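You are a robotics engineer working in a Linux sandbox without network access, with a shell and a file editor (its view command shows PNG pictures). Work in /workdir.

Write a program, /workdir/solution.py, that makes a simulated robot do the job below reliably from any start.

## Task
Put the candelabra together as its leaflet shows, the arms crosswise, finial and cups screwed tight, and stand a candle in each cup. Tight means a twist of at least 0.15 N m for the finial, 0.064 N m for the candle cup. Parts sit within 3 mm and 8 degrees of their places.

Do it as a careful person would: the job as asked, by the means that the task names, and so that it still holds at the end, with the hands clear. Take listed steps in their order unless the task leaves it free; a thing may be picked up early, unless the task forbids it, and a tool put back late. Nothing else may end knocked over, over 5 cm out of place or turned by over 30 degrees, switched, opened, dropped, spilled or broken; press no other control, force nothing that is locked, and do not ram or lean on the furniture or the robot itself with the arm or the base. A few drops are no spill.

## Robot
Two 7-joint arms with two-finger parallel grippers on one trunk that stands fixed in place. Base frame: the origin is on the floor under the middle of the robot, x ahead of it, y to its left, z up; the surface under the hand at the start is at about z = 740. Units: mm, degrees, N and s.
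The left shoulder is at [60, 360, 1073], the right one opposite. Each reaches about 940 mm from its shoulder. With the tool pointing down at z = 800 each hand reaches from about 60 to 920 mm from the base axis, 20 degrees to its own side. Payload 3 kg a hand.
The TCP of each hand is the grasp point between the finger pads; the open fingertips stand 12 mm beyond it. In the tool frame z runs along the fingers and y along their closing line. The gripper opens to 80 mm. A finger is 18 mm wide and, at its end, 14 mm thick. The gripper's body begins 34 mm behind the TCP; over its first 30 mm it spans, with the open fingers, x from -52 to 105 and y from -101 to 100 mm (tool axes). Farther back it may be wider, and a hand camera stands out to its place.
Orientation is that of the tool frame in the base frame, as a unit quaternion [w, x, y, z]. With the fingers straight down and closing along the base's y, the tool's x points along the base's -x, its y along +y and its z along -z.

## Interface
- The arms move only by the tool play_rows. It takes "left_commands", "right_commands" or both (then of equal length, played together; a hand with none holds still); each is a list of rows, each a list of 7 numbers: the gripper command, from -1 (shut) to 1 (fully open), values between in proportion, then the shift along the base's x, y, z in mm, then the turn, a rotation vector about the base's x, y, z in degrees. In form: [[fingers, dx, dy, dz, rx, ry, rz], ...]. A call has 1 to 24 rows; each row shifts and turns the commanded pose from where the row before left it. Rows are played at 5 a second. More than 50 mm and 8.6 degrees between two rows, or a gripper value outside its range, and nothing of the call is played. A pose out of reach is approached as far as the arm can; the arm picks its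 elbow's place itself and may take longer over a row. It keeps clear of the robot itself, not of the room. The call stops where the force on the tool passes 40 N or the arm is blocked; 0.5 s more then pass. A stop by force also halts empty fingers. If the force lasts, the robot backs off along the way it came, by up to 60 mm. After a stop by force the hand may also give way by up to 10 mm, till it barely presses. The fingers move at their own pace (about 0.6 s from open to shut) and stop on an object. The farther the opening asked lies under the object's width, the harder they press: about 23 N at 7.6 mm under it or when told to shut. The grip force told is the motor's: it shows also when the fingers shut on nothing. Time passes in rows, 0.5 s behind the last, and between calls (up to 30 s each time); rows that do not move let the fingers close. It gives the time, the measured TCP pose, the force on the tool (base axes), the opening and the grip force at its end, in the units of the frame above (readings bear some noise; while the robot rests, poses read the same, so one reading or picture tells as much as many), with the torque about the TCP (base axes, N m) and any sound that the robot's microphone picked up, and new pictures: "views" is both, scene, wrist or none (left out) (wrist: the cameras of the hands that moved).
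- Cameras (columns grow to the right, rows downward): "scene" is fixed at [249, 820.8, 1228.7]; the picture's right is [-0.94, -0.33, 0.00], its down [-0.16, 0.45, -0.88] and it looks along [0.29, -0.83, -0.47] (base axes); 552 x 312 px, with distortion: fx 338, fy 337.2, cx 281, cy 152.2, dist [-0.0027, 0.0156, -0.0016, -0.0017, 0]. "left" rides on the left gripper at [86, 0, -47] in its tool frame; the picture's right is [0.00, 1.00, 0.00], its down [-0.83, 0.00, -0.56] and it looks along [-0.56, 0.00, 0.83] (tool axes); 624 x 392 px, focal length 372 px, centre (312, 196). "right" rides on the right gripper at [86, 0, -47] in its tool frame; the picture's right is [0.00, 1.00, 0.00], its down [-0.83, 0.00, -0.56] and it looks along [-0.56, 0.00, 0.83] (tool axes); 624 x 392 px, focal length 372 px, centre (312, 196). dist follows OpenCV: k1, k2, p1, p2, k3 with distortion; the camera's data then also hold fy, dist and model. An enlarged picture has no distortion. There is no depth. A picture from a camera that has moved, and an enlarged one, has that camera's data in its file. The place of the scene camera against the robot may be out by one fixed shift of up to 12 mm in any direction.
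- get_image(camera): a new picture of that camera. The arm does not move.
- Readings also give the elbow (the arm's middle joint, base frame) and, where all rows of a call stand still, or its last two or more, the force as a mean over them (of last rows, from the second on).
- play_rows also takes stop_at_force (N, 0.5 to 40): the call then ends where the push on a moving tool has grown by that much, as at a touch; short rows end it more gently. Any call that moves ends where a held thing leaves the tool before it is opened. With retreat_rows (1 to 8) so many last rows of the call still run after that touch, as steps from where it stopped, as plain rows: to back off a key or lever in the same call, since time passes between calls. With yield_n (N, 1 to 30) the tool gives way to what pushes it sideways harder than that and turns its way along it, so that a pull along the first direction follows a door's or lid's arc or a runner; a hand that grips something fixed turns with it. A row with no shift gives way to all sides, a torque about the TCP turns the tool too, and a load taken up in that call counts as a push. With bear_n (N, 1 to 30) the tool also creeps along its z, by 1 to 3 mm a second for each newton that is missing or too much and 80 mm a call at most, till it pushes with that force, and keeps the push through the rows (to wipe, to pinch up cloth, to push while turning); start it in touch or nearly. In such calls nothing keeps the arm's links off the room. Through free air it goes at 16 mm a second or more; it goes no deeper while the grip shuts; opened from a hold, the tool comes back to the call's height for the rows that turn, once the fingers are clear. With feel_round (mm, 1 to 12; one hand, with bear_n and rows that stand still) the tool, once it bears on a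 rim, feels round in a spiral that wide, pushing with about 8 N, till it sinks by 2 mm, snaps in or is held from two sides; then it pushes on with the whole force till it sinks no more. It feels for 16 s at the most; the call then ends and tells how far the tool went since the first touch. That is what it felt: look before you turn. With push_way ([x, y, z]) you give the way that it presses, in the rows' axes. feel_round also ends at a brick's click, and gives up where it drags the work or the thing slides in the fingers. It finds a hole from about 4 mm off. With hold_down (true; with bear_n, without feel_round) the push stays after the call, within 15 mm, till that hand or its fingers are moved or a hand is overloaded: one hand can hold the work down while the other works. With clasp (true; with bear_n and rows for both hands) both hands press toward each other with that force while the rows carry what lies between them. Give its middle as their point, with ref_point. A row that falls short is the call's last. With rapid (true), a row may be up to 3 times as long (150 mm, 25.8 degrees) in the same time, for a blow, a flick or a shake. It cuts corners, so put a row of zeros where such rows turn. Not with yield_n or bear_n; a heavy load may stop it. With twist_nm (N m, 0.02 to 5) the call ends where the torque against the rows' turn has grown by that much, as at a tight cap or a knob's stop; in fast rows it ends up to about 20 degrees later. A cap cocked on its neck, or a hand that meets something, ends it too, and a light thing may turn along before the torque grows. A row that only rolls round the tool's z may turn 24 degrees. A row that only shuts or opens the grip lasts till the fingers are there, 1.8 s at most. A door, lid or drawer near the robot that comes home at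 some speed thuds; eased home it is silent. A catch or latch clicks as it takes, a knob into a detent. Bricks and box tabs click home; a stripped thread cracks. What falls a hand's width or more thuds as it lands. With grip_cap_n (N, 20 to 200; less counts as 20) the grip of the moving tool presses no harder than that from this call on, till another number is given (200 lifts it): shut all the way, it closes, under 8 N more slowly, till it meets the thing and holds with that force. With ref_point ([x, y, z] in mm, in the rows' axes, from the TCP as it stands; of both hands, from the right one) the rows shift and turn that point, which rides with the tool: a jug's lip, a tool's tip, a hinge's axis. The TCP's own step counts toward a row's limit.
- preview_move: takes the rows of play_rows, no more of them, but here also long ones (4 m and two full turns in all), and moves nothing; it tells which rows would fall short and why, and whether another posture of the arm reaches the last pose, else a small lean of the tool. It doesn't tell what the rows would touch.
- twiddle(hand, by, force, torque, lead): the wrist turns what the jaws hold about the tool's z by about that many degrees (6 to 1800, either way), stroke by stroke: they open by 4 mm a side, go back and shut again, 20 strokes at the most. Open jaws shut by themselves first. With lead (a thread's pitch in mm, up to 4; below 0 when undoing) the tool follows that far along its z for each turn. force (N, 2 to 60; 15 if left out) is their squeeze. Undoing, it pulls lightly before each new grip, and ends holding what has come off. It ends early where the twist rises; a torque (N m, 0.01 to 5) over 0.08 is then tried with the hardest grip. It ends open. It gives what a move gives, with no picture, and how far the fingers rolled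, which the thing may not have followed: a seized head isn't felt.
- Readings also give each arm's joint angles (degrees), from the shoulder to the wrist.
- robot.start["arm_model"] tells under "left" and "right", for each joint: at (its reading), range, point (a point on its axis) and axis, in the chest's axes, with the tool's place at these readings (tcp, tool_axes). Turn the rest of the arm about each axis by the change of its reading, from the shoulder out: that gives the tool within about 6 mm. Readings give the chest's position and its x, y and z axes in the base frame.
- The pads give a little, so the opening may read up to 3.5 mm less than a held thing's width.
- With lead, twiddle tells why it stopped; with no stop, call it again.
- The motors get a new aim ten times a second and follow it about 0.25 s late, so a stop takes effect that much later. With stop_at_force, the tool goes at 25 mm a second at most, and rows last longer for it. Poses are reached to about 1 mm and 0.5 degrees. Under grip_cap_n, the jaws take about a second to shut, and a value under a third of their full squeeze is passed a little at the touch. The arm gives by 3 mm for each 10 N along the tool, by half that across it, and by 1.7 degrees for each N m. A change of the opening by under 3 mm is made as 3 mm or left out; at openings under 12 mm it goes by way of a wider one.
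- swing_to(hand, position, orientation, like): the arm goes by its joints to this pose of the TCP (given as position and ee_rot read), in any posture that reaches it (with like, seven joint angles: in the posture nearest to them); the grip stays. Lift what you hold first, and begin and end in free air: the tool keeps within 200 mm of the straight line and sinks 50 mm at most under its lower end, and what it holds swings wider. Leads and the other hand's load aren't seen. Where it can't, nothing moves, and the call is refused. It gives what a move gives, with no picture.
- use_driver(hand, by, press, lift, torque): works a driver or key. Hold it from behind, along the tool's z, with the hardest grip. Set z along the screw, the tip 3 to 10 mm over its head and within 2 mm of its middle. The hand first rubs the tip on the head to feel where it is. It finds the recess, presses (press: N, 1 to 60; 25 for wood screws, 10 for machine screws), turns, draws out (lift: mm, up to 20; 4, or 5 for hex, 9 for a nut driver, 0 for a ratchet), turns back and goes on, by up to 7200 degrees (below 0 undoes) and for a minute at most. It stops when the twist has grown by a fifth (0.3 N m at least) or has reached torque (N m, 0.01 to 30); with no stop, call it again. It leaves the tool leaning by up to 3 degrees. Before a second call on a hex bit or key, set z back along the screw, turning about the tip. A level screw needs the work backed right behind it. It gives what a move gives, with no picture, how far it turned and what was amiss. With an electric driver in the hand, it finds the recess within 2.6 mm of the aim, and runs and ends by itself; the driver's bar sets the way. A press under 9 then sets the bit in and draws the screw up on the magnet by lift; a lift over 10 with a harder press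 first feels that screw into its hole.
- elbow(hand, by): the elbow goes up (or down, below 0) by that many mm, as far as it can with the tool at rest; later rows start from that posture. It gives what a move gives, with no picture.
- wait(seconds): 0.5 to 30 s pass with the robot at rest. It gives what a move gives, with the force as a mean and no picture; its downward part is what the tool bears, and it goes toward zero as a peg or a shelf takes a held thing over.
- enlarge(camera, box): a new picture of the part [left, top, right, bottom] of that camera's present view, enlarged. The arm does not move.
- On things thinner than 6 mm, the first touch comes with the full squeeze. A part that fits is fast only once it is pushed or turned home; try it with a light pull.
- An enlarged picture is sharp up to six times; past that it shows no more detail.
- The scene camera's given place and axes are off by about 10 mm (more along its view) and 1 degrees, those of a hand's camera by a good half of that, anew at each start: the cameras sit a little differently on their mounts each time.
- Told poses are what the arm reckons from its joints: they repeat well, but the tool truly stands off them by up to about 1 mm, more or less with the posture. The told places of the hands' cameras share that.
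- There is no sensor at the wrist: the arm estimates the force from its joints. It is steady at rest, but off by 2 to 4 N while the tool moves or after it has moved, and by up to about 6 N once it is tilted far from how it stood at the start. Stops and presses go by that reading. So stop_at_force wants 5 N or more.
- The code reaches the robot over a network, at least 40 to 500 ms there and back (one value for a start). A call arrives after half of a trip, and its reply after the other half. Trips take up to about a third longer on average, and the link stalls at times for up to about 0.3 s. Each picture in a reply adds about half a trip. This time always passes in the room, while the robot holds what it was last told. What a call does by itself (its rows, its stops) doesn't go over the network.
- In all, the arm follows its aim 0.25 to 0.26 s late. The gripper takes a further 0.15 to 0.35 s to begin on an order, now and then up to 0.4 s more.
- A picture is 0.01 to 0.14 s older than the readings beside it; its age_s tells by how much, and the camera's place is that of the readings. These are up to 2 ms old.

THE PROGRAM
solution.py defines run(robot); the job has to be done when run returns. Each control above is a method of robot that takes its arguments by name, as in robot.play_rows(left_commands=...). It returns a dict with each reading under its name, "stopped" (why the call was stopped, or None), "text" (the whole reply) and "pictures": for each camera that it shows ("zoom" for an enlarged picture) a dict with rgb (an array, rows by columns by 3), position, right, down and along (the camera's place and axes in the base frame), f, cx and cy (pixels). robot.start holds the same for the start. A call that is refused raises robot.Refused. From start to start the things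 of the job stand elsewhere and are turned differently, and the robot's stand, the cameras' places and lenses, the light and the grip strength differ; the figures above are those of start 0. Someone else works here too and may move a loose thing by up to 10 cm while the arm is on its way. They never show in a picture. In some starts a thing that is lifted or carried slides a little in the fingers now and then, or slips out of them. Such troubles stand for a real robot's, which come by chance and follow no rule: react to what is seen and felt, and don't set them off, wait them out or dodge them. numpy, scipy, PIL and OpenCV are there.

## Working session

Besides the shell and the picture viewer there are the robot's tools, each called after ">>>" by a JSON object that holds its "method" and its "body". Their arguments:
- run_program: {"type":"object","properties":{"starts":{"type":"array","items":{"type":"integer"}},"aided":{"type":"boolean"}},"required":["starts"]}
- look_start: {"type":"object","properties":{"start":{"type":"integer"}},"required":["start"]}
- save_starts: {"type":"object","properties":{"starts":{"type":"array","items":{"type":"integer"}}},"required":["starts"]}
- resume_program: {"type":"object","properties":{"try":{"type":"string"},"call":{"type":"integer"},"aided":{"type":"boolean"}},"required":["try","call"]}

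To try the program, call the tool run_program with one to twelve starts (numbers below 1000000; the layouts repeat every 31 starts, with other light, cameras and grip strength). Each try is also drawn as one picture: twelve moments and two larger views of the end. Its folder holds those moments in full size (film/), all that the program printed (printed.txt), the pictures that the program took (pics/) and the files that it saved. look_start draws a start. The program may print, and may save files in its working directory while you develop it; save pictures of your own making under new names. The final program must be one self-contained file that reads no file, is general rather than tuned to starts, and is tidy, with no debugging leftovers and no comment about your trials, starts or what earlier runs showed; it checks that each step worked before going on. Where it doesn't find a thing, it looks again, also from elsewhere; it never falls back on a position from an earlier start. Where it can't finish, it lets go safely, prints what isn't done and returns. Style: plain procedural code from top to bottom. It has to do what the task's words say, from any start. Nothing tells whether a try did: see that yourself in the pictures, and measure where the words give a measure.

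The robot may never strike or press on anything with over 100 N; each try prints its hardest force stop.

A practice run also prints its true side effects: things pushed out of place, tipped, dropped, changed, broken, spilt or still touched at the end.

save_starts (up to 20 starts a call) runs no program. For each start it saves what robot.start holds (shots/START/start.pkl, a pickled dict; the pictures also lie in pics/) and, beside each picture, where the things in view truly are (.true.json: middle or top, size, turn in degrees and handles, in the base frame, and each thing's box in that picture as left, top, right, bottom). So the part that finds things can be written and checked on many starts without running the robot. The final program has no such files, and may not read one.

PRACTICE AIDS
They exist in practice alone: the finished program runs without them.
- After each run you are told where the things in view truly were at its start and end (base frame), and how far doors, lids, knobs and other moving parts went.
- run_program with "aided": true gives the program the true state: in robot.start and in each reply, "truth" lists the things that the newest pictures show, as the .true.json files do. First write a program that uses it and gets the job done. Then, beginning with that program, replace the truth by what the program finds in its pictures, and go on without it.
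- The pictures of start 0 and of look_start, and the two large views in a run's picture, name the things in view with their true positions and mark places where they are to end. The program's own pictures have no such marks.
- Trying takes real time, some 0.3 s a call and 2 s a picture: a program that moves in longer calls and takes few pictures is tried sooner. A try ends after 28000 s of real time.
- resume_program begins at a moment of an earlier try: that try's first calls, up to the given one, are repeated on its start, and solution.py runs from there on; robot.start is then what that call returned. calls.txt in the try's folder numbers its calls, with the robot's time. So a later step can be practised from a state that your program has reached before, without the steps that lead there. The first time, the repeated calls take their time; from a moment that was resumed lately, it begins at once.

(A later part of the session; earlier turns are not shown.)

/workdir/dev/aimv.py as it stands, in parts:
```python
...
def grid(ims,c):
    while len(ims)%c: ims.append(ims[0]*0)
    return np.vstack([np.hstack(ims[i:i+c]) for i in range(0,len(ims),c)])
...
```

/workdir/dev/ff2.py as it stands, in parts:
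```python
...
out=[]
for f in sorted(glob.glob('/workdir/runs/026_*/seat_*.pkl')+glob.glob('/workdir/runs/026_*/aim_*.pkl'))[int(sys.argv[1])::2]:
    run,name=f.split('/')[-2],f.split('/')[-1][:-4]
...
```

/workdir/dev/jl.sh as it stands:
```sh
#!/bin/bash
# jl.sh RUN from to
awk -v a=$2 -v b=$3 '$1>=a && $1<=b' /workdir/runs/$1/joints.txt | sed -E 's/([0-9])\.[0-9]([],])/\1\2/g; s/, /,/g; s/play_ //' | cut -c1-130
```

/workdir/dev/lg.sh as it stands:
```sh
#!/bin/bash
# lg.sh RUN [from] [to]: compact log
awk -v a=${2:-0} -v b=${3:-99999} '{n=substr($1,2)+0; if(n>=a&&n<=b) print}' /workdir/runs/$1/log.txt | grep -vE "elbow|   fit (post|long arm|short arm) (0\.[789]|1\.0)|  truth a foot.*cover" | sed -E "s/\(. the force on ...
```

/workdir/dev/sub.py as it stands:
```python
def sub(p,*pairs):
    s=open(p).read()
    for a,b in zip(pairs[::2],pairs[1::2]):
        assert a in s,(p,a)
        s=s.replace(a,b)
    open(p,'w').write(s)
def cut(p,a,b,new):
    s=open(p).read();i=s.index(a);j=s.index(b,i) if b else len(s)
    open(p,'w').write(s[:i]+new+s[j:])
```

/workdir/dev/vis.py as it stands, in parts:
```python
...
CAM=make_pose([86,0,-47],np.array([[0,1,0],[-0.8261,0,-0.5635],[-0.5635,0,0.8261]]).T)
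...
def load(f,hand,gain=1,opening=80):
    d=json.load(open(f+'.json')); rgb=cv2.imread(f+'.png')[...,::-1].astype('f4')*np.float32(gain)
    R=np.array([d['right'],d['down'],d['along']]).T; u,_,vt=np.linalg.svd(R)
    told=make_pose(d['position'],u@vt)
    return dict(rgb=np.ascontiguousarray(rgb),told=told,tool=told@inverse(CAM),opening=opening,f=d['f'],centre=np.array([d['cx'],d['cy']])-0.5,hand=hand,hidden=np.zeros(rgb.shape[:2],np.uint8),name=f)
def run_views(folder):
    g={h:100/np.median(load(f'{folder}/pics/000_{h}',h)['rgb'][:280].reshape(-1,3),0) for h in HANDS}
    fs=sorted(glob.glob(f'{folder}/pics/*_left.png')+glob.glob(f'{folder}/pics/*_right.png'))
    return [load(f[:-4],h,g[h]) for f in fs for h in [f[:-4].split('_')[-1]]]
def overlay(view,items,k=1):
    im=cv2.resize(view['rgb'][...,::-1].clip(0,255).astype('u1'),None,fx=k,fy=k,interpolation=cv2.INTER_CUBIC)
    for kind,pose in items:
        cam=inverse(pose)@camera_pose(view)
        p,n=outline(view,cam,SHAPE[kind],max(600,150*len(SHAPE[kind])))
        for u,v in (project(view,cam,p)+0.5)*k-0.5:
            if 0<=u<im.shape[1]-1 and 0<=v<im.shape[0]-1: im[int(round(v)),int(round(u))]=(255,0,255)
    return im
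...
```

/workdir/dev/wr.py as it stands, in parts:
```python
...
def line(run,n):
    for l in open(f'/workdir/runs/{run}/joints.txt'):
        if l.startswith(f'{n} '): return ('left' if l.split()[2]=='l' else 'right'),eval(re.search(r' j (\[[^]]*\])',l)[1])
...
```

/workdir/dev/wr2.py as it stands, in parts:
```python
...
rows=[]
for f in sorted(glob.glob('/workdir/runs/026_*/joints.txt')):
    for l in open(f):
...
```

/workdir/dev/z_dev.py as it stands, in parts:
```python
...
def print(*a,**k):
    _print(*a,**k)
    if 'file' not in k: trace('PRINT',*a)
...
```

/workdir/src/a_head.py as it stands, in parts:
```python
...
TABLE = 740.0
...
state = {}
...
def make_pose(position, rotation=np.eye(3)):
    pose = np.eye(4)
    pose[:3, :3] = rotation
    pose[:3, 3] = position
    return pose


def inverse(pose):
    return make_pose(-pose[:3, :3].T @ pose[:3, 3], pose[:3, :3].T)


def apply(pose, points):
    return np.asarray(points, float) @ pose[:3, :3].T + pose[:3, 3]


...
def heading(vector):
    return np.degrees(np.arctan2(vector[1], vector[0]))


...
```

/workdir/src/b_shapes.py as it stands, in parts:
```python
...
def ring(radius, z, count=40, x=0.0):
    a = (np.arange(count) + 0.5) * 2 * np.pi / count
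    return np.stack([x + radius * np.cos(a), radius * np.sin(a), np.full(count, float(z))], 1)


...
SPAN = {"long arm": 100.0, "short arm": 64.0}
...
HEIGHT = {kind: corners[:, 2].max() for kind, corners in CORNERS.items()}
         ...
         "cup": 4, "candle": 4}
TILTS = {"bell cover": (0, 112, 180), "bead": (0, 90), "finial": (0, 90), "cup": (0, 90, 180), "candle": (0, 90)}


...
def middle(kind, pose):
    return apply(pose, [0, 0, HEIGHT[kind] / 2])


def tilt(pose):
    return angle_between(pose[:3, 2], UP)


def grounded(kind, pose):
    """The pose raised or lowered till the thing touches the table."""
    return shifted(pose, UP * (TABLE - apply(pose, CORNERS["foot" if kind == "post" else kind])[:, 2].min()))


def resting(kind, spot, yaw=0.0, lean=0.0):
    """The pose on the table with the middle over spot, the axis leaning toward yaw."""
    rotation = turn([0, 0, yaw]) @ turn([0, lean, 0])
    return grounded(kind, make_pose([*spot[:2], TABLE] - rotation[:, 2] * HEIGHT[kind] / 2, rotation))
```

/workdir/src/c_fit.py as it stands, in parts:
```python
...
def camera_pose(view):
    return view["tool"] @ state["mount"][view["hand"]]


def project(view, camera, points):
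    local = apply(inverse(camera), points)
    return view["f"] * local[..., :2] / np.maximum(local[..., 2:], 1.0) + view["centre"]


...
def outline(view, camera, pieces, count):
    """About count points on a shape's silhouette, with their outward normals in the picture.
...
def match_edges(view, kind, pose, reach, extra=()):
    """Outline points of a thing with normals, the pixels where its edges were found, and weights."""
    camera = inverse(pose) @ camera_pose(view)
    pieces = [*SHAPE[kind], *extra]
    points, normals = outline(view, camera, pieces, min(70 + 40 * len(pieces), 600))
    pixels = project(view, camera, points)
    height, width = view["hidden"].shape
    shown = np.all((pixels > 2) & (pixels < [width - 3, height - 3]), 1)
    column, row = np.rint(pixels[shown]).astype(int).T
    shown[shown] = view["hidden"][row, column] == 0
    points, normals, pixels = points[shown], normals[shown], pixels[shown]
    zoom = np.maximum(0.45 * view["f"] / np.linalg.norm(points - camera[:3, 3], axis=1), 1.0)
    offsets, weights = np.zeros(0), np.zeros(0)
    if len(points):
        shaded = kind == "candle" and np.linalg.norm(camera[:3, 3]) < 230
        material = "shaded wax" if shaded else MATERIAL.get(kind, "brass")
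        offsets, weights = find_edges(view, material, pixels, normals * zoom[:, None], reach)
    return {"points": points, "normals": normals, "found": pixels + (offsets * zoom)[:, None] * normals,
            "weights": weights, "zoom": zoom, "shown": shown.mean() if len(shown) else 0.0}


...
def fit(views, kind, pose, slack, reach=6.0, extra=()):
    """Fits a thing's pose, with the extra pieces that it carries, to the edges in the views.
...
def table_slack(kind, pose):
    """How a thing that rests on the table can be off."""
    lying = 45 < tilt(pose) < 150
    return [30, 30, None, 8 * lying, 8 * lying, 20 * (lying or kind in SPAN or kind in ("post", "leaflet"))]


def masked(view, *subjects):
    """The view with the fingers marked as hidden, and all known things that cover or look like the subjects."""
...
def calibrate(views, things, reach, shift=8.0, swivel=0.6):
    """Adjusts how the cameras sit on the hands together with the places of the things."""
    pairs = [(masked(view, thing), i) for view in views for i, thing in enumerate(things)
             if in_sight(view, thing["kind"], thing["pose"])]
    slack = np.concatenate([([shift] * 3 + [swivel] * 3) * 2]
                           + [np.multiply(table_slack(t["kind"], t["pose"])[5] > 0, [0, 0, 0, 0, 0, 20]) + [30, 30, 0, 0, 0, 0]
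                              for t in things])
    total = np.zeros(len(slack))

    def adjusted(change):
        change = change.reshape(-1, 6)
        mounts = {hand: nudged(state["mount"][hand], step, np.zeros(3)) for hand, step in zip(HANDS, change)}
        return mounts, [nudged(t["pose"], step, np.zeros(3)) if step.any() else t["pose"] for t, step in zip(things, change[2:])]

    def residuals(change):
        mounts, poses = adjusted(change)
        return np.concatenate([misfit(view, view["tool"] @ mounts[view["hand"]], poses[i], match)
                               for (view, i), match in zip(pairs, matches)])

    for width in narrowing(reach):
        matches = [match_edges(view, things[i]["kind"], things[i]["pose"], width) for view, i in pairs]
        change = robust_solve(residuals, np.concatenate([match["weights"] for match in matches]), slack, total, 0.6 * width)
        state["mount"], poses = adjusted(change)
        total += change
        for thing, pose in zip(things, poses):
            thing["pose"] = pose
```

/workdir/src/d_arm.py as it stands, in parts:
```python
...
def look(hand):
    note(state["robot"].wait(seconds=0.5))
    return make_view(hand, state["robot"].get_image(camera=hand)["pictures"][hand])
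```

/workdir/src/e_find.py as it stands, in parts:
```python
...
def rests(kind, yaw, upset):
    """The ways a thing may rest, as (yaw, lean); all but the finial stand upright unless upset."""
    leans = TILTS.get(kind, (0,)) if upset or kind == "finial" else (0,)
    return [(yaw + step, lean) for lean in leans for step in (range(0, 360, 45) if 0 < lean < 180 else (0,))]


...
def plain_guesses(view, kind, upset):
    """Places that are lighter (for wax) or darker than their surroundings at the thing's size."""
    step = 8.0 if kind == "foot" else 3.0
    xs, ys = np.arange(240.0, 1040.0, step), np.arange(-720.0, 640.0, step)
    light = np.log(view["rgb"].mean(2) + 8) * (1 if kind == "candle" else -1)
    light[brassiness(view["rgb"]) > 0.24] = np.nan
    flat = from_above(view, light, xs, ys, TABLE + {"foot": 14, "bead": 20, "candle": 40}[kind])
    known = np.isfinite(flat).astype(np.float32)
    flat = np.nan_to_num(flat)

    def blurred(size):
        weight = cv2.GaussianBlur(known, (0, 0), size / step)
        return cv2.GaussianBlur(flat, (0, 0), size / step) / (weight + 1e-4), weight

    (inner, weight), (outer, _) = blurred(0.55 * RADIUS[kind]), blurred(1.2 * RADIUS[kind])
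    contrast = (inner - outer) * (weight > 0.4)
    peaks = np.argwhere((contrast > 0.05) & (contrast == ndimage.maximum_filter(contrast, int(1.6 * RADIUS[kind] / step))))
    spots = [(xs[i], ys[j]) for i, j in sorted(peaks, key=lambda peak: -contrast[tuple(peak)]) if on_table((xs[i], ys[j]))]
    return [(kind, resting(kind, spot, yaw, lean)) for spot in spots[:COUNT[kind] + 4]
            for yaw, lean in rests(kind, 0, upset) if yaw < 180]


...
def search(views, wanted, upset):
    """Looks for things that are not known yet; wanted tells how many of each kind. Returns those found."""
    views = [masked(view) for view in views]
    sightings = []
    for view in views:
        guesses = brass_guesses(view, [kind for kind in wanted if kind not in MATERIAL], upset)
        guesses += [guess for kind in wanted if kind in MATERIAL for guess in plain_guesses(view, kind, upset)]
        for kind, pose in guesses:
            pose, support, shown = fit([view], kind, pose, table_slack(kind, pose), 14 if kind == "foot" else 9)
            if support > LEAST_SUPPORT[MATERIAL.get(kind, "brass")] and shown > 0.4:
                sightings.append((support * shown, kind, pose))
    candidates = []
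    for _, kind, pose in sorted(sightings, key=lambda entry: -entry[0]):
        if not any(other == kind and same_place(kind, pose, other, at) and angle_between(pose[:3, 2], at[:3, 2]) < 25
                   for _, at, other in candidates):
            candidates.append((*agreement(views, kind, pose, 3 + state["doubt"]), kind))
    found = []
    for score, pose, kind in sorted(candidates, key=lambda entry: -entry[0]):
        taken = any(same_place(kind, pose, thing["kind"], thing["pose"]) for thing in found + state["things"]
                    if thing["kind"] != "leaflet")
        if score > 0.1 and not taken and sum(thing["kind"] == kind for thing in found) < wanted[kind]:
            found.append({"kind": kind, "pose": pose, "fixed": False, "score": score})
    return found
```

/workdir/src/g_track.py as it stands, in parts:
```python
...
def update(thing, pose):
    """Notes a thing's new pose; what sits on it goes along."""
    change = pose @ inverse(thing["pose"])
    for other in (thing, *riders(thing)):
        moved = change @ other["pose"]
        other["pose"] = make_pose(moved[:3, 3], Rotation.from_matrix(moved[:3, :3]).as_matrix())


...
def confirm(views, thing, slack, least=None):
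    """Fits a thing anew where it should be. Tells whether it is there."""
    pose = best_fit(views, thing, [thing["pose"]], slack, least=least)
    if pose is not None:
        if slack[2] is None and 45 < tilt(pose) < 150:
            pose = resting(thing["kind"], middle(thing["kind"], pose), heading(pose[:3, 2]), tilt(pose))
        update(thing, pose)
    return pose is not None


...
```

View /workdir/v.png

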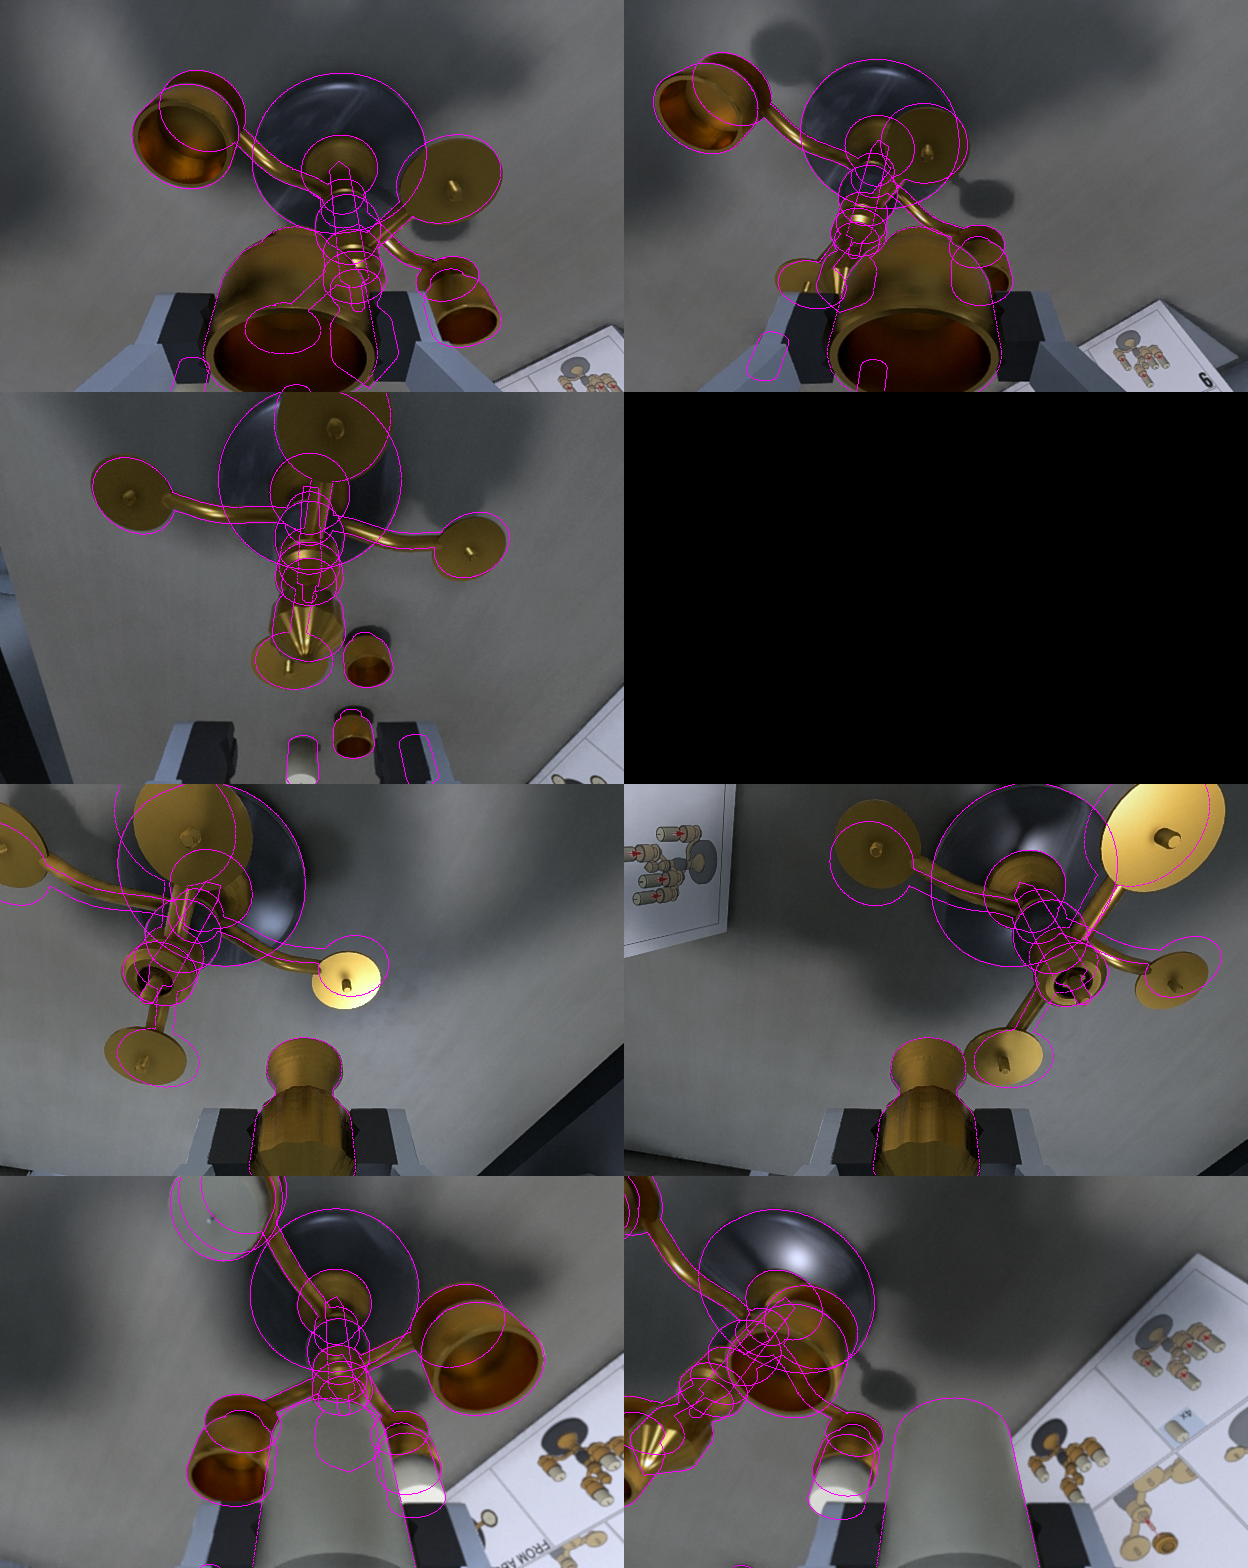

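```bash
cd /workdir; for f in runs/026*/log.txt runs/031*/log.txt; do grep -A1 "CHECKPOINT end" $f | grep truth | python3 -c "
import sys,re
for l in sys.stdin:
    g=lambda n:int(re.search(n+r'\[[^\]]*\] y(-?\d+)',l).group(1))
    w=lambda a,p:(a+p/2)%p-p/2
    print('$f'[5:16],w(g('ng arm')-g('foot'),90),w(g('rt arm')-g('foot'),90),w(g('rt arm')-g('ng arm')-90,180))"; done; grep -B6 "#108" runs/031_start64/log.txt | cut -c1-120 | head; dev/jl.sh 031_start73 410 417;  grep -n "40 N" runs/031_start72/log.txt | cut -c1-100
```

```text
026_start32 0.0 1.0 1.0
026_start35 3.0 2.0 -1.0
026_start38 2.0 2.0 0.0
026_start40 -1.0 -1.0 0.0
031_start52 2.0 2.0 0.0
031_start59 -1.0 -1.0 0.0
031_start62 0.0 0.0 0.0
031_start64 2.0 3.0 1.0
031_start68 0.0 2.0 2.0
031_start69 0.0 -1.0 -1.0
031_start70 -3.0 1.0 4.0
031_start72 0.0 0.0 0.0
031_start73 -6.0 -3.0 3.0
031_start88 1.0 1.0 0.0
#76 t118 set down short arm -0.20
#78 t122 shift post left <501.7,171.0,740.0 y7.5 t0.0> <490.0,120.0,740.0 y0.0 t0.0>
#82 t126    fit post 0.95 [1.4, -0.7, 0.0] <503.1,170.3,740.0 y4.3 t0.0>
#87 t134 width post left 10.10 29.10 [-85.7, -0.2, 0.0]
#91 t138    grip post [0.54, 0.54, 0.55, 0.12, 0.1] [0.5, -0.0, 0.6] free 0.93 [1.3, -0.6, -0.8] 0.51
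#94 t145 set down post -1.80
#108 t165    fit post 0.55 none None
#108 t165 PRINT setback: the foot is not where it was
411 r 844 [415,-159,803] [-5,5,-0] e [189,-285,1364] j [33,13,-6,156,-17,7,50] F [-2,-0,0] 0.17 w 50.4
412 r 845 [415,-159,803] [-5,5,-0] e [189,-285,1364] j [33,12,-6,156,-17,7,50] F [-2,-0,0] 0.17 w 50.4
413 r 846 [417,-159,802] [-5,5,-0] e [190,-284,1363] j [33,13,-6,156,-17,7,50] F [-2,-0,0] 0.17 w 50.4
414 r 850 [422,-159,753] [-5,5,-0] e [230,-253,1330] j [36,24,-8,152,-18,0,51] F [-1,0,1] 0.19 w 50.4
415 r 852 [421,-159,754] [-5,6,-0] e [230,-252,1330] j [36,24,-9,152,-18,-1,52] F [-0,0,-0] 0.16 w 38.1
416 r 853 [421,-159,753] [-5,6,-0] e [231,-252,1330] j [36,24,-9,152,-18,-1,52] F [-1,0,-0] 0.17 w 52.5
417 r 857 [415,-159,813] [-5,6,-0] e [180,-290,1369] j [34,10,-6,156,-16,8,49] F [-1,-1,0] 0.1 w 52.5
69:#217 t356    reply ['stopped in row 4 (left hand): the force on the tool passed its limit at 40 N
```

```bash
cd /workdir; dev/lg.sh 031_start72 200 232; dev/jl.sh 031_start72 212 219; for f in runs/026*/log.txt runs/031*/log.txt; do grep -B12 "CHECKPOINT site" $f | grep "fit post" | tail -2 | awk '{printf "%s ",$5}'; echo -n "| "; done
```

```text
#204 t338    reply ["stopped in row 5 (left force
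#204 t340 put on long arm [-0.6, 1.1] left 29.29 above seat 75.19 [0.4, -0.6, -1.6]
#207 t342    reply ["stopped in row 5 (left force
#207 t344 put on long arm [-0.6, -1.1] left 29.79 above seat 75.69 [-1.2, -0.6, -0.4]
#212 t349    reply ["stopped in row 5 (left force
#212 t351 put on long arm [0.6, 1.1] left 29.99 above seat 75.89 [-0.1, 1.1, -1.1]
#217 t356    reply ['stopped in row 4 (left hand): the force on the tool passed its limit at 40 N (the readings are from after the stop); the commande
#219 t358    grip long arm [1.0, 1.0, 0.86, 0.86, 0.24] [0.1, -0.0, -1.2] free 1.00 [1.9, -1.1, 0.0] 0.75
#219 t358 put on long arm [0.6, -1.1] left 28.36 above seat 75.49 [0.0, 0.6, -2.0]
#224 t364    reply ["stopped in row 6 (left force
#224 t366 put on long arm [-2.0, 1.1] left 28.56 above seat 75.69 [0.3, 0.6, -1.4]
#229 t370    reply ["stopped in row 16 (left force
#229 t374 put on long arm [-2.0, -1.1] left 6.46 above seat 53.59 [-0.9, -0.6, -3.9]
212 l 351 [612,-19,884] [-205,-0,-0] e [267,231,1290] j [30,34,5,99,-4,47,-169] F [-0,1,-1] 0.12 w 24.8
213 l 352 [613,-19,888] [-205,-0,-0] e [266,232,1292] j [30,33,5,99,-4,48,-169] F [-1,0,-2] -0.02 w 24.8
214 l 353 [614,-18,888] [-205,-0,-0] e [266,233,1292] j [30,33,5,99,-4,48,-168] F [-1,1,-2] 0.08 w 24.8
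215 l 354 [614,-17,888] [-205,-0,-0] e [266,233,1292] j [30,33,5,99,-4,48,-169] F [-3,1,-1] 0.09 w 24.8
216 l 356 [614,-17,888] [-205,-0,-0] e [266,233,1292] j [30,33,5,99,-4,48,-169] F [-3,1,-3] 0.08 w 24.8
217 l 357 [614,-16,884] [-205,-0,-0] e [268,233,1291] j [30,34,5,99,-4,47,-169] F [-0,0,-2] 0.19 w 24.8
0.88 0.89 | 0.91 0.86 | 0.89 0.84 | 0.92 0.86 | 0.63 0.78 | 0.73 0.74 | 0.89 0.87 | 0.88 0.85 | 0.71 0.69 | 0.89 0.87 | 0.81 0.82 | 0.87 0.78 | 0.89 0.85 | 0.91 0.86 | 0.86 0.84 | 0.91 0.93 | 0.57 0.65 | 0.93 0.84 | 0.86 0.87 | 0.86 0.85 | 0.89 0.83 | 0.69 0.84 | 0.87 0.86 | 0.91 0.71 | 
```

```bash
cd /workdir; dev/lg.sh 031_start72 165 203 | grep -v reply; dev/lg.sh 031_start72 229 250| grep -v reply; grep "#217" runs/031_start72/log.txt | cut -c1-400; ls runs/031_start72/*.pkl | xargs -n1 basename | tr '\n' ' '; for k in "bell cover" "long arm" bead "short arm" collar finial cup candle; do echo -n "$k: "; for f in runs/026*/log.txt runs/031*/log.txt; do echo -n "$(grep -c "put on $k" $f) "; done; echo; done
```

```text
#172 t294 width long arm left 24.80 39.80 [-123.1, 0.0, -0.2]
#181 t308    grip long arm [0.92, 0.9, 0.88, 0.85, 0.24] [0.0, -0.0, 1.4] free 1.00 [2.6, -1.3, 1.1] 0.36
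#181 t308    truth a foot[613, -17, 813] y-114 ng arm[586, -76, 932] y-26
#189 t320    grip long arm [0.82, 0.87, 0.84, 0.86, 0.26] [0.0, -0.0, -1.0] free 1.00 [2.3, -1.2, -0.5] 0.20
#189 t320 put on long arm [0.0, 0.0] left 29.29 above seat 75.20 [-0.7, 0.8, -1.0]
#194 t327 put on long arm [-1.3, 0.0] left 29.19 above seat 75.09 [-1.6, 0.3, -1.5]
#199 t334 put on long arm [1.3, 0.0] left 29.89 above seat 75.79 [-4.3, -0.3, -1.3]
#229 t374 put on long arm [-2.0, -1.1] left 6.46 above seat 53.59 [-0.9, -0.6, -3.9]
#234 t381 put on long arm [2.0, 1.1] left 1.16 above seat 48.29 [-4.9, 5.8, 0.4]
#239 t387    fit post 0.18 none None
#239 t387 seated long arm 1.28
#239 t387 CHECKPOINT long arm
#243 t394    fit bead 0.78 [-1.0, -0.3, 0.0] <826.4,337.3,740.0 y0.0 t0.0>
#248 t404 width bead left 35.70 40.40 [-190.3, -0.1, 0.3]
#217 t356    reply ['stopped in row 4 (left hand): the force on the tool passed its limit at 40 N (the readings are from after the stop); the commanded pose is now the measured one']
aim_152.pkl aim_181.pkl aim_256.pkl aim_286.pkl aim_311.pkl aim_390.pkl aim_462.pkl aim_514.pkl aim_573.pkl aim_644.pkl aim_694.pkl aim_725.pkl aim_762.pkl aim_801.pkl aim_832.pkl cp_134.pkl cp_164.pkl cp_239.pkl cp_267.pkl cp_298.pkl cp_322.pkl cp_395.pkl cp_442.pkl cp_467.pkl cp_494.pkl cp_521.pkl cp_553.pkl cp_580.pkl cp_609.pkl cp_649.pkl cp_677.pkl cp_844.pkl cp_88.pkl seat_164.pkl seat_239.pkl seat_267.pkl seat_298.pkl seat_322.pkl seat_442.pkl seat_494.pkl seat_553.pkl seat_609.pkl seat_677.pkl seat_706.pkl seat_743.pkl seat_813.pkl seat_844.pkl bell cover: 1 1 1 1 1 1 1 1 1 1 1 1 1 1 1 1 1 1 1 1 1 1 1 1 
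long arm: 1 5 1 1 12 7 2 1 20 1 0 1 1 1 1 1 2 2 1 5 10 1 1 1 
bead: 1 1 1 1 1 1 1 1 1 1 0 1 1 1 0 3 1 1 1 1 1 1 1 1 
short arm: 1 1 1 1 12 1 1 1 1 0 0 1 7 1 0 1 1 1 1 4 1 1 1 1 
collar: 0 1 2 1 1 1 1 1 1 0 0 1 1 1 0 1 1 1 1 1 1 3 1 1 
finial: 0 1 0 1 0 1 0 1 0 0 0 1 1 1 0 1 1 1 1 1 1 1 1 1 
cup: 0 4 0 4 0 4 0 4 0 0 0 4 5 4 0 7 4 4 5 4 4 4 3 4 
candle: 0 16 0 5 0 24 0 5 0 0 0 4 6 6 0 6 4 5 5 4 5 6 0 5 
```

```bash
cd /workdir; cat > dev/g1.py <<'E'
import re,glob,sys,numpy as np
kinds=sys.argv[1].split(',')
for f in sorted(glob.glob('runs/026*/log.txt')+glob.glob('runs/03[1-9]*/log.txt')):
    L=open(f).read().split('\n')
    J={int(l.split()[0]):l for l in open(f.replace('log','joints'))}
    for i,l in enumerate(L):
        for k in kinds:
            if ' grip '+k in l and 'truth' in L[i+1]:
                n=int(l.split()[0][1:]);j=J[max(m for m in J if m<=n)]
                yaw=float(re.findall(r'\[([^\]]*)\]',j)[1].split(',')[0])
                v=[eval(x) for x in re.findall(r'\[[^\]]*\]',l)]
                c,s=np.cos(np.radians(yaw)),np.sin(np.radians(yaw))
                pr=[]
                for m in L[i+1:]:
                    if 'put on' in m: pr.append(m)
                    if 'seated' in m or 'PRINT' in m: break
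                last=[re.search(r'\[[^\]]*\]',p).group(0)+' '+p.split('seat ')[1].split()[0] for p in pr[-2:]]
                print(f[5:16],k[:5],j.split()[2],'con %.2f dz %.1f'%(max(v[0]),v[1][2]),'free',l.split('free ')[1][:4],'tx %.1f ty %.1f z %.1f'%(-(v[2][0]*c+v[2][1]*s),-v[2][0]*s+v[2][1]*c,v[2][2]),'t',l.split()[-1],'n',len(pr),last if len(pr)>1 else '')
E
python3 dev/g1.py "long arm,short arm"
```

```text
026_start31 long  l con 0.98 dz 0.1 free 1.00 tx 1.8 ty 0.1 z 1.9 t 1.89 n 1 
026_start31 short l con 1.00 dz -0.2 free 1.00 tx 0.4 ty 0.1 z 0.8 t 1.17 n 1 
026_start32 long  l con 1.00 dz 0.4 free 1.00 tx 0.1 ty 0.4 z 0.5 t 0.60 n 5 ['[-0.6, 1.1] 49.54', '[-0.6, -1.1] 43.84']
026_start32 short l con 0.99 dz -0.1 free 1.00 tx 0.1 ty 0.6 z 0.5 t 0.83 n 1 
026_start33 long  l con 0.86 dz 0.5 free 0.95 tx 0.9 ty -0.1 z 1.2 t 0.25 n 1 
026_start33 short l con 0.98 dz 0.4 free 1.00 tx 0.0 ty -0.1 z 1.1 t 0.75 n 1 
026_start35 long  r con 0.87 dz -1.6 free 0.88 tx -0.0 ty 0.1 z -1.8 t 0.59 n 1 
026_start35 short l con 1.00 dz -0.2 free 0.99 tx -0.4 ty -0.1 z -0.2 t 0.27 n 1 
026_start37 long  l con 0.89 dz -3.3 free 0.90 tx 0.2 ty -0.1 z -3.2 t 0.30 n 12 ['[2.0, -1.1] 53.52', '[-2.6, 0.0] 41.42']
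026_start37 short l con 1.00 dz 0.7 free 1.00 tx -0.3 ty -0.2 z 1.1 t 0.84 n 12 ['[2.0, -1.1] 2.59', '[-2.6, 0.0] 0.49']
026_start38 long  l con 0.98 dz 1.5 free 0.96 tx 0.6 ty 0.1 z 1.8 t 0.47 n 7 ['[0.6, 1.1] 74.15', '[0.6, -1.1] 45.15']
026_start38 short l con 1.00 dz -0.2 free 1.00 tx 0.2 ty 0.2 z 0.5 t 0.74 n 1 
026_start39 long  l con 1.00 dz 0.5 free 1.00 tx 1.3 ty 0.0 z 1.6 t 0.83 n 2 ['[0.0, 0.0] 73.10', '[-1.3, 0.0] 44.00']
026_start39 short l con 1.00 dz 0.4 free 1.00 tx 0.5 ty -0.0 z 1.3 t 0.80 n 1 
026_start40 long  l con 0.86 dz 0.6 free 0.86 tx 0.0 ty -0.4 z 0.8 t 0.37 n 1 
026_start40 short l con 0.99 dz -0.1 free 1.00 tx -0.1 ty -0.5 z 0.4 t 0.55 n 1 
026_start41 long  l con 0.09 dz 0.3 free 0.11 tx -0.0 ty 3.3 z 1.6 t 7.10 n 19 ['[1.3, 2.3] 73.10', '[1.3, -2.3] 73.00']
026_start41 long  l con 1.00 dz -4.6 free 1.00 tx 0.4 ty 0.1 z -4.2 t 0.19 n 1 
026_start41 short l con 0.97 dz 0.0 free 1.00 tx -0.2 ty 0.2 z 0.5 t 0.62 n 1 
026_start42 long  l con 1.00 dz 0.5 free 1.00 tx 0.7 ty 0.1 z 0.8 t 0.59 n 1 
026_start42 short l con 0.08 dz 0.5 free 0.10 tx -13.1 ty -9.0 z -3.7 t 7.37 n 0 
026_start57 long  l con 0.95 dz 0.7 free 0.94 tx 1.1 ty -0.2 z 2.3 t 1.98 n 1 
026_start57 short l con 0.97 dz 0.0 free 0.99 tx -0.1 ty -0.3 z 0.6 t 0.96 n 1 
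031_start52 long  l con 0.93 dz -0.3 free 0.99 tx 1.0 ty -0.2 z 1.3 t 0.34 n 1 
031_start52 short l con 0.94 dz 0.0 free 1.00 tx -0.4 ty -0.1 z 0.7 t 1.09 n 7 ['[0.6, 1.1] 23.14', '[0.6, -1.1] 0.44']
031_start59 long  l con 1.00 dz 0.7 free 1.00 tx 0.3 ty -0.1 z 0.8 t 0.91 n 1 
031_start59 short l con 1.00 dz -0.0 free 1.00 tx -0.3 ty 0.2 z 0.4 t 0.45 n 1 
031_start61 long  l con 1.00 dz 1.2 free 1.00 tx 0.4 ty 0.0 z 2.2 t 1.65 n 1 
031_start62 long  l con 0.86 dz -4.7 free 0.87 tx 0.2 ty -0.7 z -4.9 t 0.55 n 1 
031_start62 short l con 0.99 dz -2.6 free 1.00 tx -0.0 ty -0.8 z -2.0 t 0.55 n 1 
031_start64 long  l con 0.89 dz 0.4 free 0.88 tx 0.8 ty 0.3 z 1.2 t 0.89 n 2 ['[0.0, 0.0] 73.20', '[-1.3, 0.0] 43.67']
031_start64 short l con 0.96 dz 0.4 free 1.00 tx 0.3 ty 0.5 z 1.2 t 0.88 n 1 
031_start68 long  l con 1.00 dz -0.4 free 1.00 tx 1.0 ty 0.0 z 0.8 t 1.26 n 2 ['[0.0, 0.0] 74.00', '[-1.3, 0.0] 43.47']
031_start68 short l con 0.93 dz -1.1 free 1.00 tx -0.3 ty -0.2 z -0.2 t 1.03 n 1 
031_start69 long  l con 1.00 dz -7.2 free 1.00 tx 0.5 ty -0.2 z -7.2 t 1.27 n 1 
031_start69 short l con 1.00 dz 0.2 free 1.00 tx 0.1 ty -0.0 z 1.0 t 0.72 n 1 
031_start70 long  l con 0.96 dz -0.6 free 1.00 tx 0.7 ty 0.2 z 0.7 t 0.41 n 5 ['[-0.6, 1.1] 74.06', '[-0.6, -1.1] 40.76']
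031_start70 short l con 0.99 dz 0.3 free 1.00 tx -0.0 ty 0.2 z 0.9 t 0.65 n 4 ['[1.3, 0.0] 6.87', '[-0.6, 1.1] 1.27']
031_start72 long  l con 0.92 dz 1.4 free 1.00 tx 2.9 ty 0.0 z 1.1 t 0.36 n 10 ['[-2.0, -1.1] 53.59', '[2.0, 1.1] 48.29']
031_start72 short l con 1.00 dz -0.2 free 1.00 tx 0.8 ty 0.1 z 0.7 t 0.84 n 1 
031_start73 long  l con 1.00 dz 0.4 free 0.99 tx 0.1 ty 0.1 z 0.9 t 0.42 n 1 
031_start73 short l con 0.39 dz 2.6 free 1.00 tx -3.1 ty 0.4 z 0.8 t 1.57 n 1 
031_start74 long  l con 1.00 dz 0.4 free 1.00 tx 0.3 ty -0.2 z 0.1 t 0.85 n 1 
031_start74 short r con 0.49 dz 2.1 free 1.00 tx -2.5 ty 0.4 z 1.0 t 0.93 n 1 
031_start88 long  l con 0.96 dz 1.1 free 0.98 tx 1.0 ty -0.3 z 1.8 t 0.55 n 1 
031_start88 short l con 0.98 dz -2.0 free 1.00 tx 0.5 ty -0.1 z -1.4 t 0.65 n 1 
```

```bash
cd /workdir; for f in runs/026*/log.txt runs/031*/log.txt; do grep "PRINT setback.*slipped" $f | while read l; do n=$(echo $l | sed -E 's/#([0-9]+).*/\1/'); echo -n "${f:5:11} $(echo $l | cut -d' ' -f6,7) | "; awk -v n=$n '$1==n-1||$1==n' ${f/log/joints} | sed -E 's/ e \[.*w / w /; s/play_ //' | tr '\n' '|'; echo; done; done; ls runs/026_start42/pics | tail -22 | grep png | tr '\n' ' '
```

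```text
026_start35 bead slipped | 204 r 373 [668.6, -60.4, 795.8] [170.2, 0.0, -0.1] w 35.9|205 r 376 [571.7, -45.0, 881.3] [172.0, -0.2, -0.2] w 0.0|
026_start35 collar slipped | 537 l 1041 [802.4, 243.0, 784.7] [-90.0, -0.1, 0.1] w 29.6|538 l 1044 [671.8, 116.0, 829.7] [-89.9, -0.2, 0.1] w 0.0|
026_start35 candle slipped | 915 r 2218 [626.4, -256.8, 807.8] [90.0, -0.0, 0.0] w 34.8|916 r 2219 [626.0, -256.8, 840.7] [90.0, -0.0, -0.2] w 24.9|
026_start37 collar slipped | 379 l 606 [441.3, -38.1, 784.3] [-89.9, 0.0, 0.3] w 28.0|380 l 607 [438.3, 1.7, 856.5] [-88.7, 0.0, 0.2] w 0.0|
026_start37 collar slipped | 396 l 636 [441.1, -36.2, 753.9] [-69.9, 0.0, 0.2] w 30.4|397 l 638 [441.1, -36.0, 784.2] [-69.9, 0.0, 0.2] w 0.0|
026_start41 finial slipped | 517 l 737 [717.5, 425.3, 754.4] [-56.6, 2.0, 1.9] w 25.5|518 l 738 [717.5, 425.4, 784.2] [-56.6, 2.0, 1.9] w 0.0|
026_start41 finial slipped | 878 l 1300 [715.7, 424.0, 784.0] [-56.2, -0.2, 3.5] w 25.5|879 l 1300 [715.6, 424.1, 816.5] [-56.2, -0.2, 3.5] w 0.0|
026_start42 short arm | 233 swing l 393 [506.7, 296.3, 1039.5] [-23.5, -9.9, 0.1] w 24.8|234 l 395 [441.1, 417.9, 1078.1] [-0.4, -14.9, -0.0] w 0.0|
031_start62 collar slipped | 272 l 401 [911.7, 215.5, 756.2] [130.0, -45.1, -0.0] w 28.1|273 l 402 [911.5, 215.6, 786.1] [130.0, -45.1, -0.0] w 18.1|
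031_start62 finial slipped | 360 l 548 [613.2, 306.7, 786.0] [-103.8, 30.7, -0.2] w 25.6|361 l 550 [618.1, 283.9, 834.4] [-103.7, -40.7, -0.1] w 0.0|
031_start62 cup slipped | 458 r 809 [567.8, -258.5, 776.0] [90.2, 0.1, 0.1] w 42.9|459 r 810 [568.1, -258.4, 806.4] [90.2, 0.1, 0.1] w 32.9|
031_start74 cup slipped | 576 r 1421 [723.2, -560.7, 805.3] [-90.2, -0.2, -0.2] w 42.8|577 r 1423 [719.3, -543.4, 838.1] [-83.5, -0.2, 0.0] w 32.8|
031_start88 long arm | 200 l 310 [743.5, 220.0, 785.0] [-2.5, 0.0, -0.1] w 24.8|201 l 312 [731.0, 202.2, 818.6] [-2.1, 0.1, -0.1] w 0.0|
031_start88 finial slipped | 343 l 518 [716.7, 366.4, 786.0] [-126.4, 27.0, -1.0] w 25.5|344 l 521 [698.3, 372.0, 828.2] [-71.3, -0.0, 0.0] w 0.0|
765_right.png 771_left.png 774_left.png 779_left.png 782_left.png 785_left.png 793_right.png 797_right.png 802_right.png 805_right.png 808_right.png 
```

```bash
cd /workdir/dev; cp -r ../src ../src_old2; cat > p1.py <<'E'
from sub import *
sub('../src/b_shapes.py',
'''TILTS = {"bell cover": (0, 112, 180), "bead": (0, 90), "finial": (0, 90), "cup": (0, 90, 180), "candle": (0, 90)}
''','''TILTS = {"bell cover": (0, 112), "bead": (0, 90), "finial": (0, 90), "cup": (0, 90, 180), "candle": (0, 90, 180)}
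BORE = 7.3
''',
'''    return grounded(kind, make_pose([*spot[:2], TABLE] - rotation[:, 2] * HEIGHT[kind] / 2, rotation))
''','''    return grounded(kind, make_pose([*spot[:2], TABLE] - rotation[:, 2] * HEIGHT[kind] / 2, rotation))


def settled(kind, pose):
    """The pose in which a thing comes to rest when it is let go near the table."""
    lean = min(TILTS.get(kind, (0,)), key=lambda lean: abs(lean - tilt(pose)))
    return resting(kind, middle(kind, pose), heading(pose[:3, 2] if 0 < lean < 180 else pose[:3, 0]), lean)
''')
sub('../src/c_fit.py',
'''    pixels = project(view, camera, points)
    height, width = view["hidden"].shape
''','''    if kind == "bead" and 2.5 * (abs(camera[2, 3] - HEIGHT[kind] / 2) - HEIGHT[kind] / 2) > np.hypot(*camera[:2, 3]):
        bore = outline(view, camera, [ring(BORE, HEIGHT[kind] * (camera[2, 3] > 0))], 60)
        points, normals = np.vstack([points, bore[0]]), np.vstack([normals, bore[1]])
    pixels = project(view, camera, points)
    height, width = view["hidden"].shape
''',
'''    return [30, 30, None, 8 * lying, 8 * lying, 20 * (lying or kind in SPAN or kind in ("post", "leaflet"))]''',
'''    return [30, 30, None, 0, 0, 20 * (lying or kind in SPAN or kind in ("post", "leaflet"))]''',
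'''+ [np.multiply(table_slack(t["kind"], t["pose"])[5] > 0, [0, 0, 0, 0, 0, 20]) + [30, 30, 0, 0, 0, 0]
                              for t in things])''','''+ [[value or 0 for value in table_slack(t["kind"], t["pose"])] for t in things])''')
sub('../src/e_find.py',
'''    for score, pose, kind in sorted(candidates, key=lambda entry: -entry[0]):
''','''    for score, pose, kind in sorted(candidates, key=lambda entry: -entry[0] * (0.6 if entry[2] == "bead" and tilt(entry[1]) > 20 else 1)):
''',
'''for yaw, lean in rests(kind, 0, upset) if yaw < 180]''','''for yaw, lean in rests(kind, 0, upset) if yaw < 180 and lean < 180]''')
sub('../src/g_track.py',
'''        if slack[2] is None and 45 < tilt(pose) < 150:
            pose = resting(thing["kind"], middle(thing["kind"], pose), heading(pose[:3, 2]), tilt(pose))
''','')
E
python3 p1.py; cat > hv.py <<'E'
# hover views of a kind in earlier runs
from dbg1 import *
import re
def views_by_call(run,cp=None):
    d=f'/workdir/runs/{run}'
    cps=sorted(glob.glob(d+'/cp_*.pkl'),key=lambda f:int(f.split('_')[-1][:-4]))
    st=pickle.load(open(cps[0],'rb'));state.clear();state.update(st)
    calls=[int(l.split()[0]) for l in open(d+'/calls.txt') if 'get_image' in l]
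    fs=sorted([f for f in glob.glob(d+'/pics/*_left.png')+glob.glob(d+'/pics/*_right.png') if '/000_' not in f],key=lambda f:int(os.path.basename(f).split('_')[0]))
    J={}
    for l in open(d+'/joints.txt'): J[int(l.split()[0])]=l
    M={}
    def get(n):
        f=fs[calls.index(n)];h=f[:-4].split('_')[-1]
        v=load(f[:-4],h,state['gain'][h])
        if h not in M:
            k=glob.glob(d+'/aim_*.pkl')+glob.glob(d+'/seat_*.pkl')
            for p in k:
                m=int(p.split('_')[-1][:-4]);w=pickle.load(open(p,'rb'))[1][-1]
                if w['hand']==h:
                    M[h]=inverse(w['tool'])@load(fs[calls.index(m)][:-4],h)['told'];break
            else: M[h]=CAM
        v['tool']=v['told']@inverse(M[h])
        j=J[max(m for m in J if m<=n and J[m].split()[2]==h[0])];v['opening']=float(j.split()[-1])
        return v
    return get
def hovers(kind,runs):
    for run in runs:
        try: get=views_by_call(run)
        except IndexError: continue
        L=open(f'/workdir/runs/{run}/log.txt').read().split('\n')
        for i,l in enumerate(L):
            if 'fit '+kind in l and 'seated' not in L[i+1] and 'fit post' not in L[i-1]:
                n=int(l.split()[0][1:]);m=re.search(r'<(.*),(.*),(.*) y(.*) t(.*)>',l)
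                try: v=get(n)
                except ValueError: continue
                yield run,n,v,(None if not m else [float(x) for x in m.groups()]),l
RUNS=sorted(os.path.basename(p) for p in glob.glob('/workdir/runs/026*')+glob.glob('/workdir/runs/031*'))
E
cat > t10.py <<'E'
from hv import *
vis.__dict__['trace']=lambda *a:None
globals()['trace']=lambda *a:None
ims=[]
for run,n,v,p,l in hovers('bead',RUNS):
    state['things']=[];state['held']={}
    t=v['tool'];spot=t[:3,3]+t[:3,2]*60
    mv=masked(v);out=[]
    res=[]
    for lean,yaws in((0,[0]),(90,[0,45,90,135])):
        r=max([fit([mv],'bead',resting('bead',spot,y,lean),table_slack('bead',resting('bead',spot,y,lean)),re) for y in yaws for re in (6,20)],key=lambda r:r[1]);res.append(r)
    print(run,n,l.split()[4],'up %.2f lying %.2f'%(res[0][1],res[1][1]),(res[0][0][:2,3]-spot[:2]).round(1))
    c=project(v,camera_pose(v),middle('bead',res[0][0])).astype(int)
    im=overlay(dict(v,rgb=v['rgb']*1.8),[('bead',res[0][0])])
    for q in project(v,camera_pose(v),apply(res[0][0],ring(BORE,36))).round().astype(int): im[min(q[1],391),min(q[0],623)]=(0,255,0)
    ims.append(cv2.getRectSubPix(im,(150,150),(float(c[0]),float(c[1]))))
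cv2.imwrite('/workdir/v.png',grid(ims,9))
E
python3 t10.py
```

```text
026_start31 249 0.69 up 0.68 lying 0.57 [0.7 1. ]
026_start32 247 0.68 up 0.64 lying 0.59 [0.3 0.3]
026_start33 192 0.80 up 0.79 lying 0.55 [-0.1 -0.8]
026_start35 198 0.55 up 0.62 lying 0.46 [ 0.3 -0.8]
026_start35 344 0.66 up 0.42 lying 0.62 [ 0.1 -2.3]
026_start35 372 0.19 up 0.16 lying 0.36 [ 6.5 -0.8]
026_start35 390 0.93 up 0.35 lying 0.95 [-3.7 -0.9]
026_start35 405 0.67 up 0.43 lying 0.55 [-4.6 -1. ]
026_start35 422 0.75 up 0.55 lying 0.39 [-18.1  -6. ]
026_start35 441 0.47 up 0.36 lying 0.54 [-1.2 -1. ]
026_start35 458 0.42 up 0.21 lying 0.47 [ 1.  -0.3]
026_start35 468 0.78 up 0.75 lying 0.53 [-0.1 -0.5]
026_start37 257 0.83 up 0.74 lying 0.57 [1.3 0.3]
026_start38 355 0.78 up 0.67 lying 0.54 [-0.  -0.8]
026_start39 229 0.82 up 0.72 lying 0.48 [ 0.9 -0.1]
026_start39 246 0.78 up 0.72 lying 0.61 [ 0.1 -0.3]
026_start40 206 0.81 up 0.75 lying 0.54 [-0.3 -0.3]
026_start40 238 0.94 up 0.81 lying 0.54 [0.  0.3]
026_start41 317 0.84 up 0.74 lying 0.53 [-1.7 -1.1]
026_start42 62 0.70 up 0.66 lying 0.46 [ 0.6 -0.1]
026_start42 184 0.74 up 0.71 lying 0.59 [ 0.3 -0.4]
026_start57 211 0.79 up 0.78 lying 0.49 [0.1 1.1]
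031_start52 203 0.84 up 0.78 lying 0.55 [-0.5 -1.5]
031_start59 223 0.75 up 0.69 lying 0.66 [0.5 0.2]
031_start61 280 0.45 up 0.48 lying 0.45 [ 0.4 -0.9]
031_start61 290 0.26 up 0.45 lying 0.37 [ 0.1 -0.9]
031_start61 300 0.42 up 0.52 lying 0.45 [-1.3 -0.2]
031_start61 310 0.38 up 0.47 lying 0.41 [ 1.  -0.7]
031_start61 320 0.45 up 0.40 lying 0.38 [ 0.6 -0.7]
031_start61 338 0.72 up 0.52 lying 0.44 [-0.9  0.9]
031_start61 349 0.71 up 0.64 lying 0.45 [-0.1  4.5]
031_start61 366 0.78 up 0.64 lying 0.46 [ 1.  11.3]
031_start61 376 0.80 up 0.60 lying 0.49 [0.6 3.9]
031_start62 195 0.81 up 0.69 lying 0.51 [-0.6  1.3]
031_start64 276 0.85 up 0.78 lying 0.60 [-0.7 -1.9]
031_start68 235 0.74 up 0.73 lying 0.59 [ 2.5 -0.4]
031_start69 269 0.69 up 0.68 lying 0.55 [ 0.3 -0. ]
031_start70 236 0.74 up 0.75 lying 0.44 [ 2.4 -0.1]
031_start70 253 0.78 up 0.72 lying 0.52 [0.1 0.1]
031_start72 243 0.78 up 0.70 lying 0.52 [-0.9 -1.1]
031_start73 63 0.78 up 0.71 lying 0.49 [0.7 0.2]
031_start73 187 0.82 up 0.77 lying 0.56 [0.  0.2]
031_start74 196 0.84 up 0.65 lying 0.45 [-0.4  0.1]
031_start88 240 0.81 up 0.73 lying 0.58 [0.3 0.7]
```

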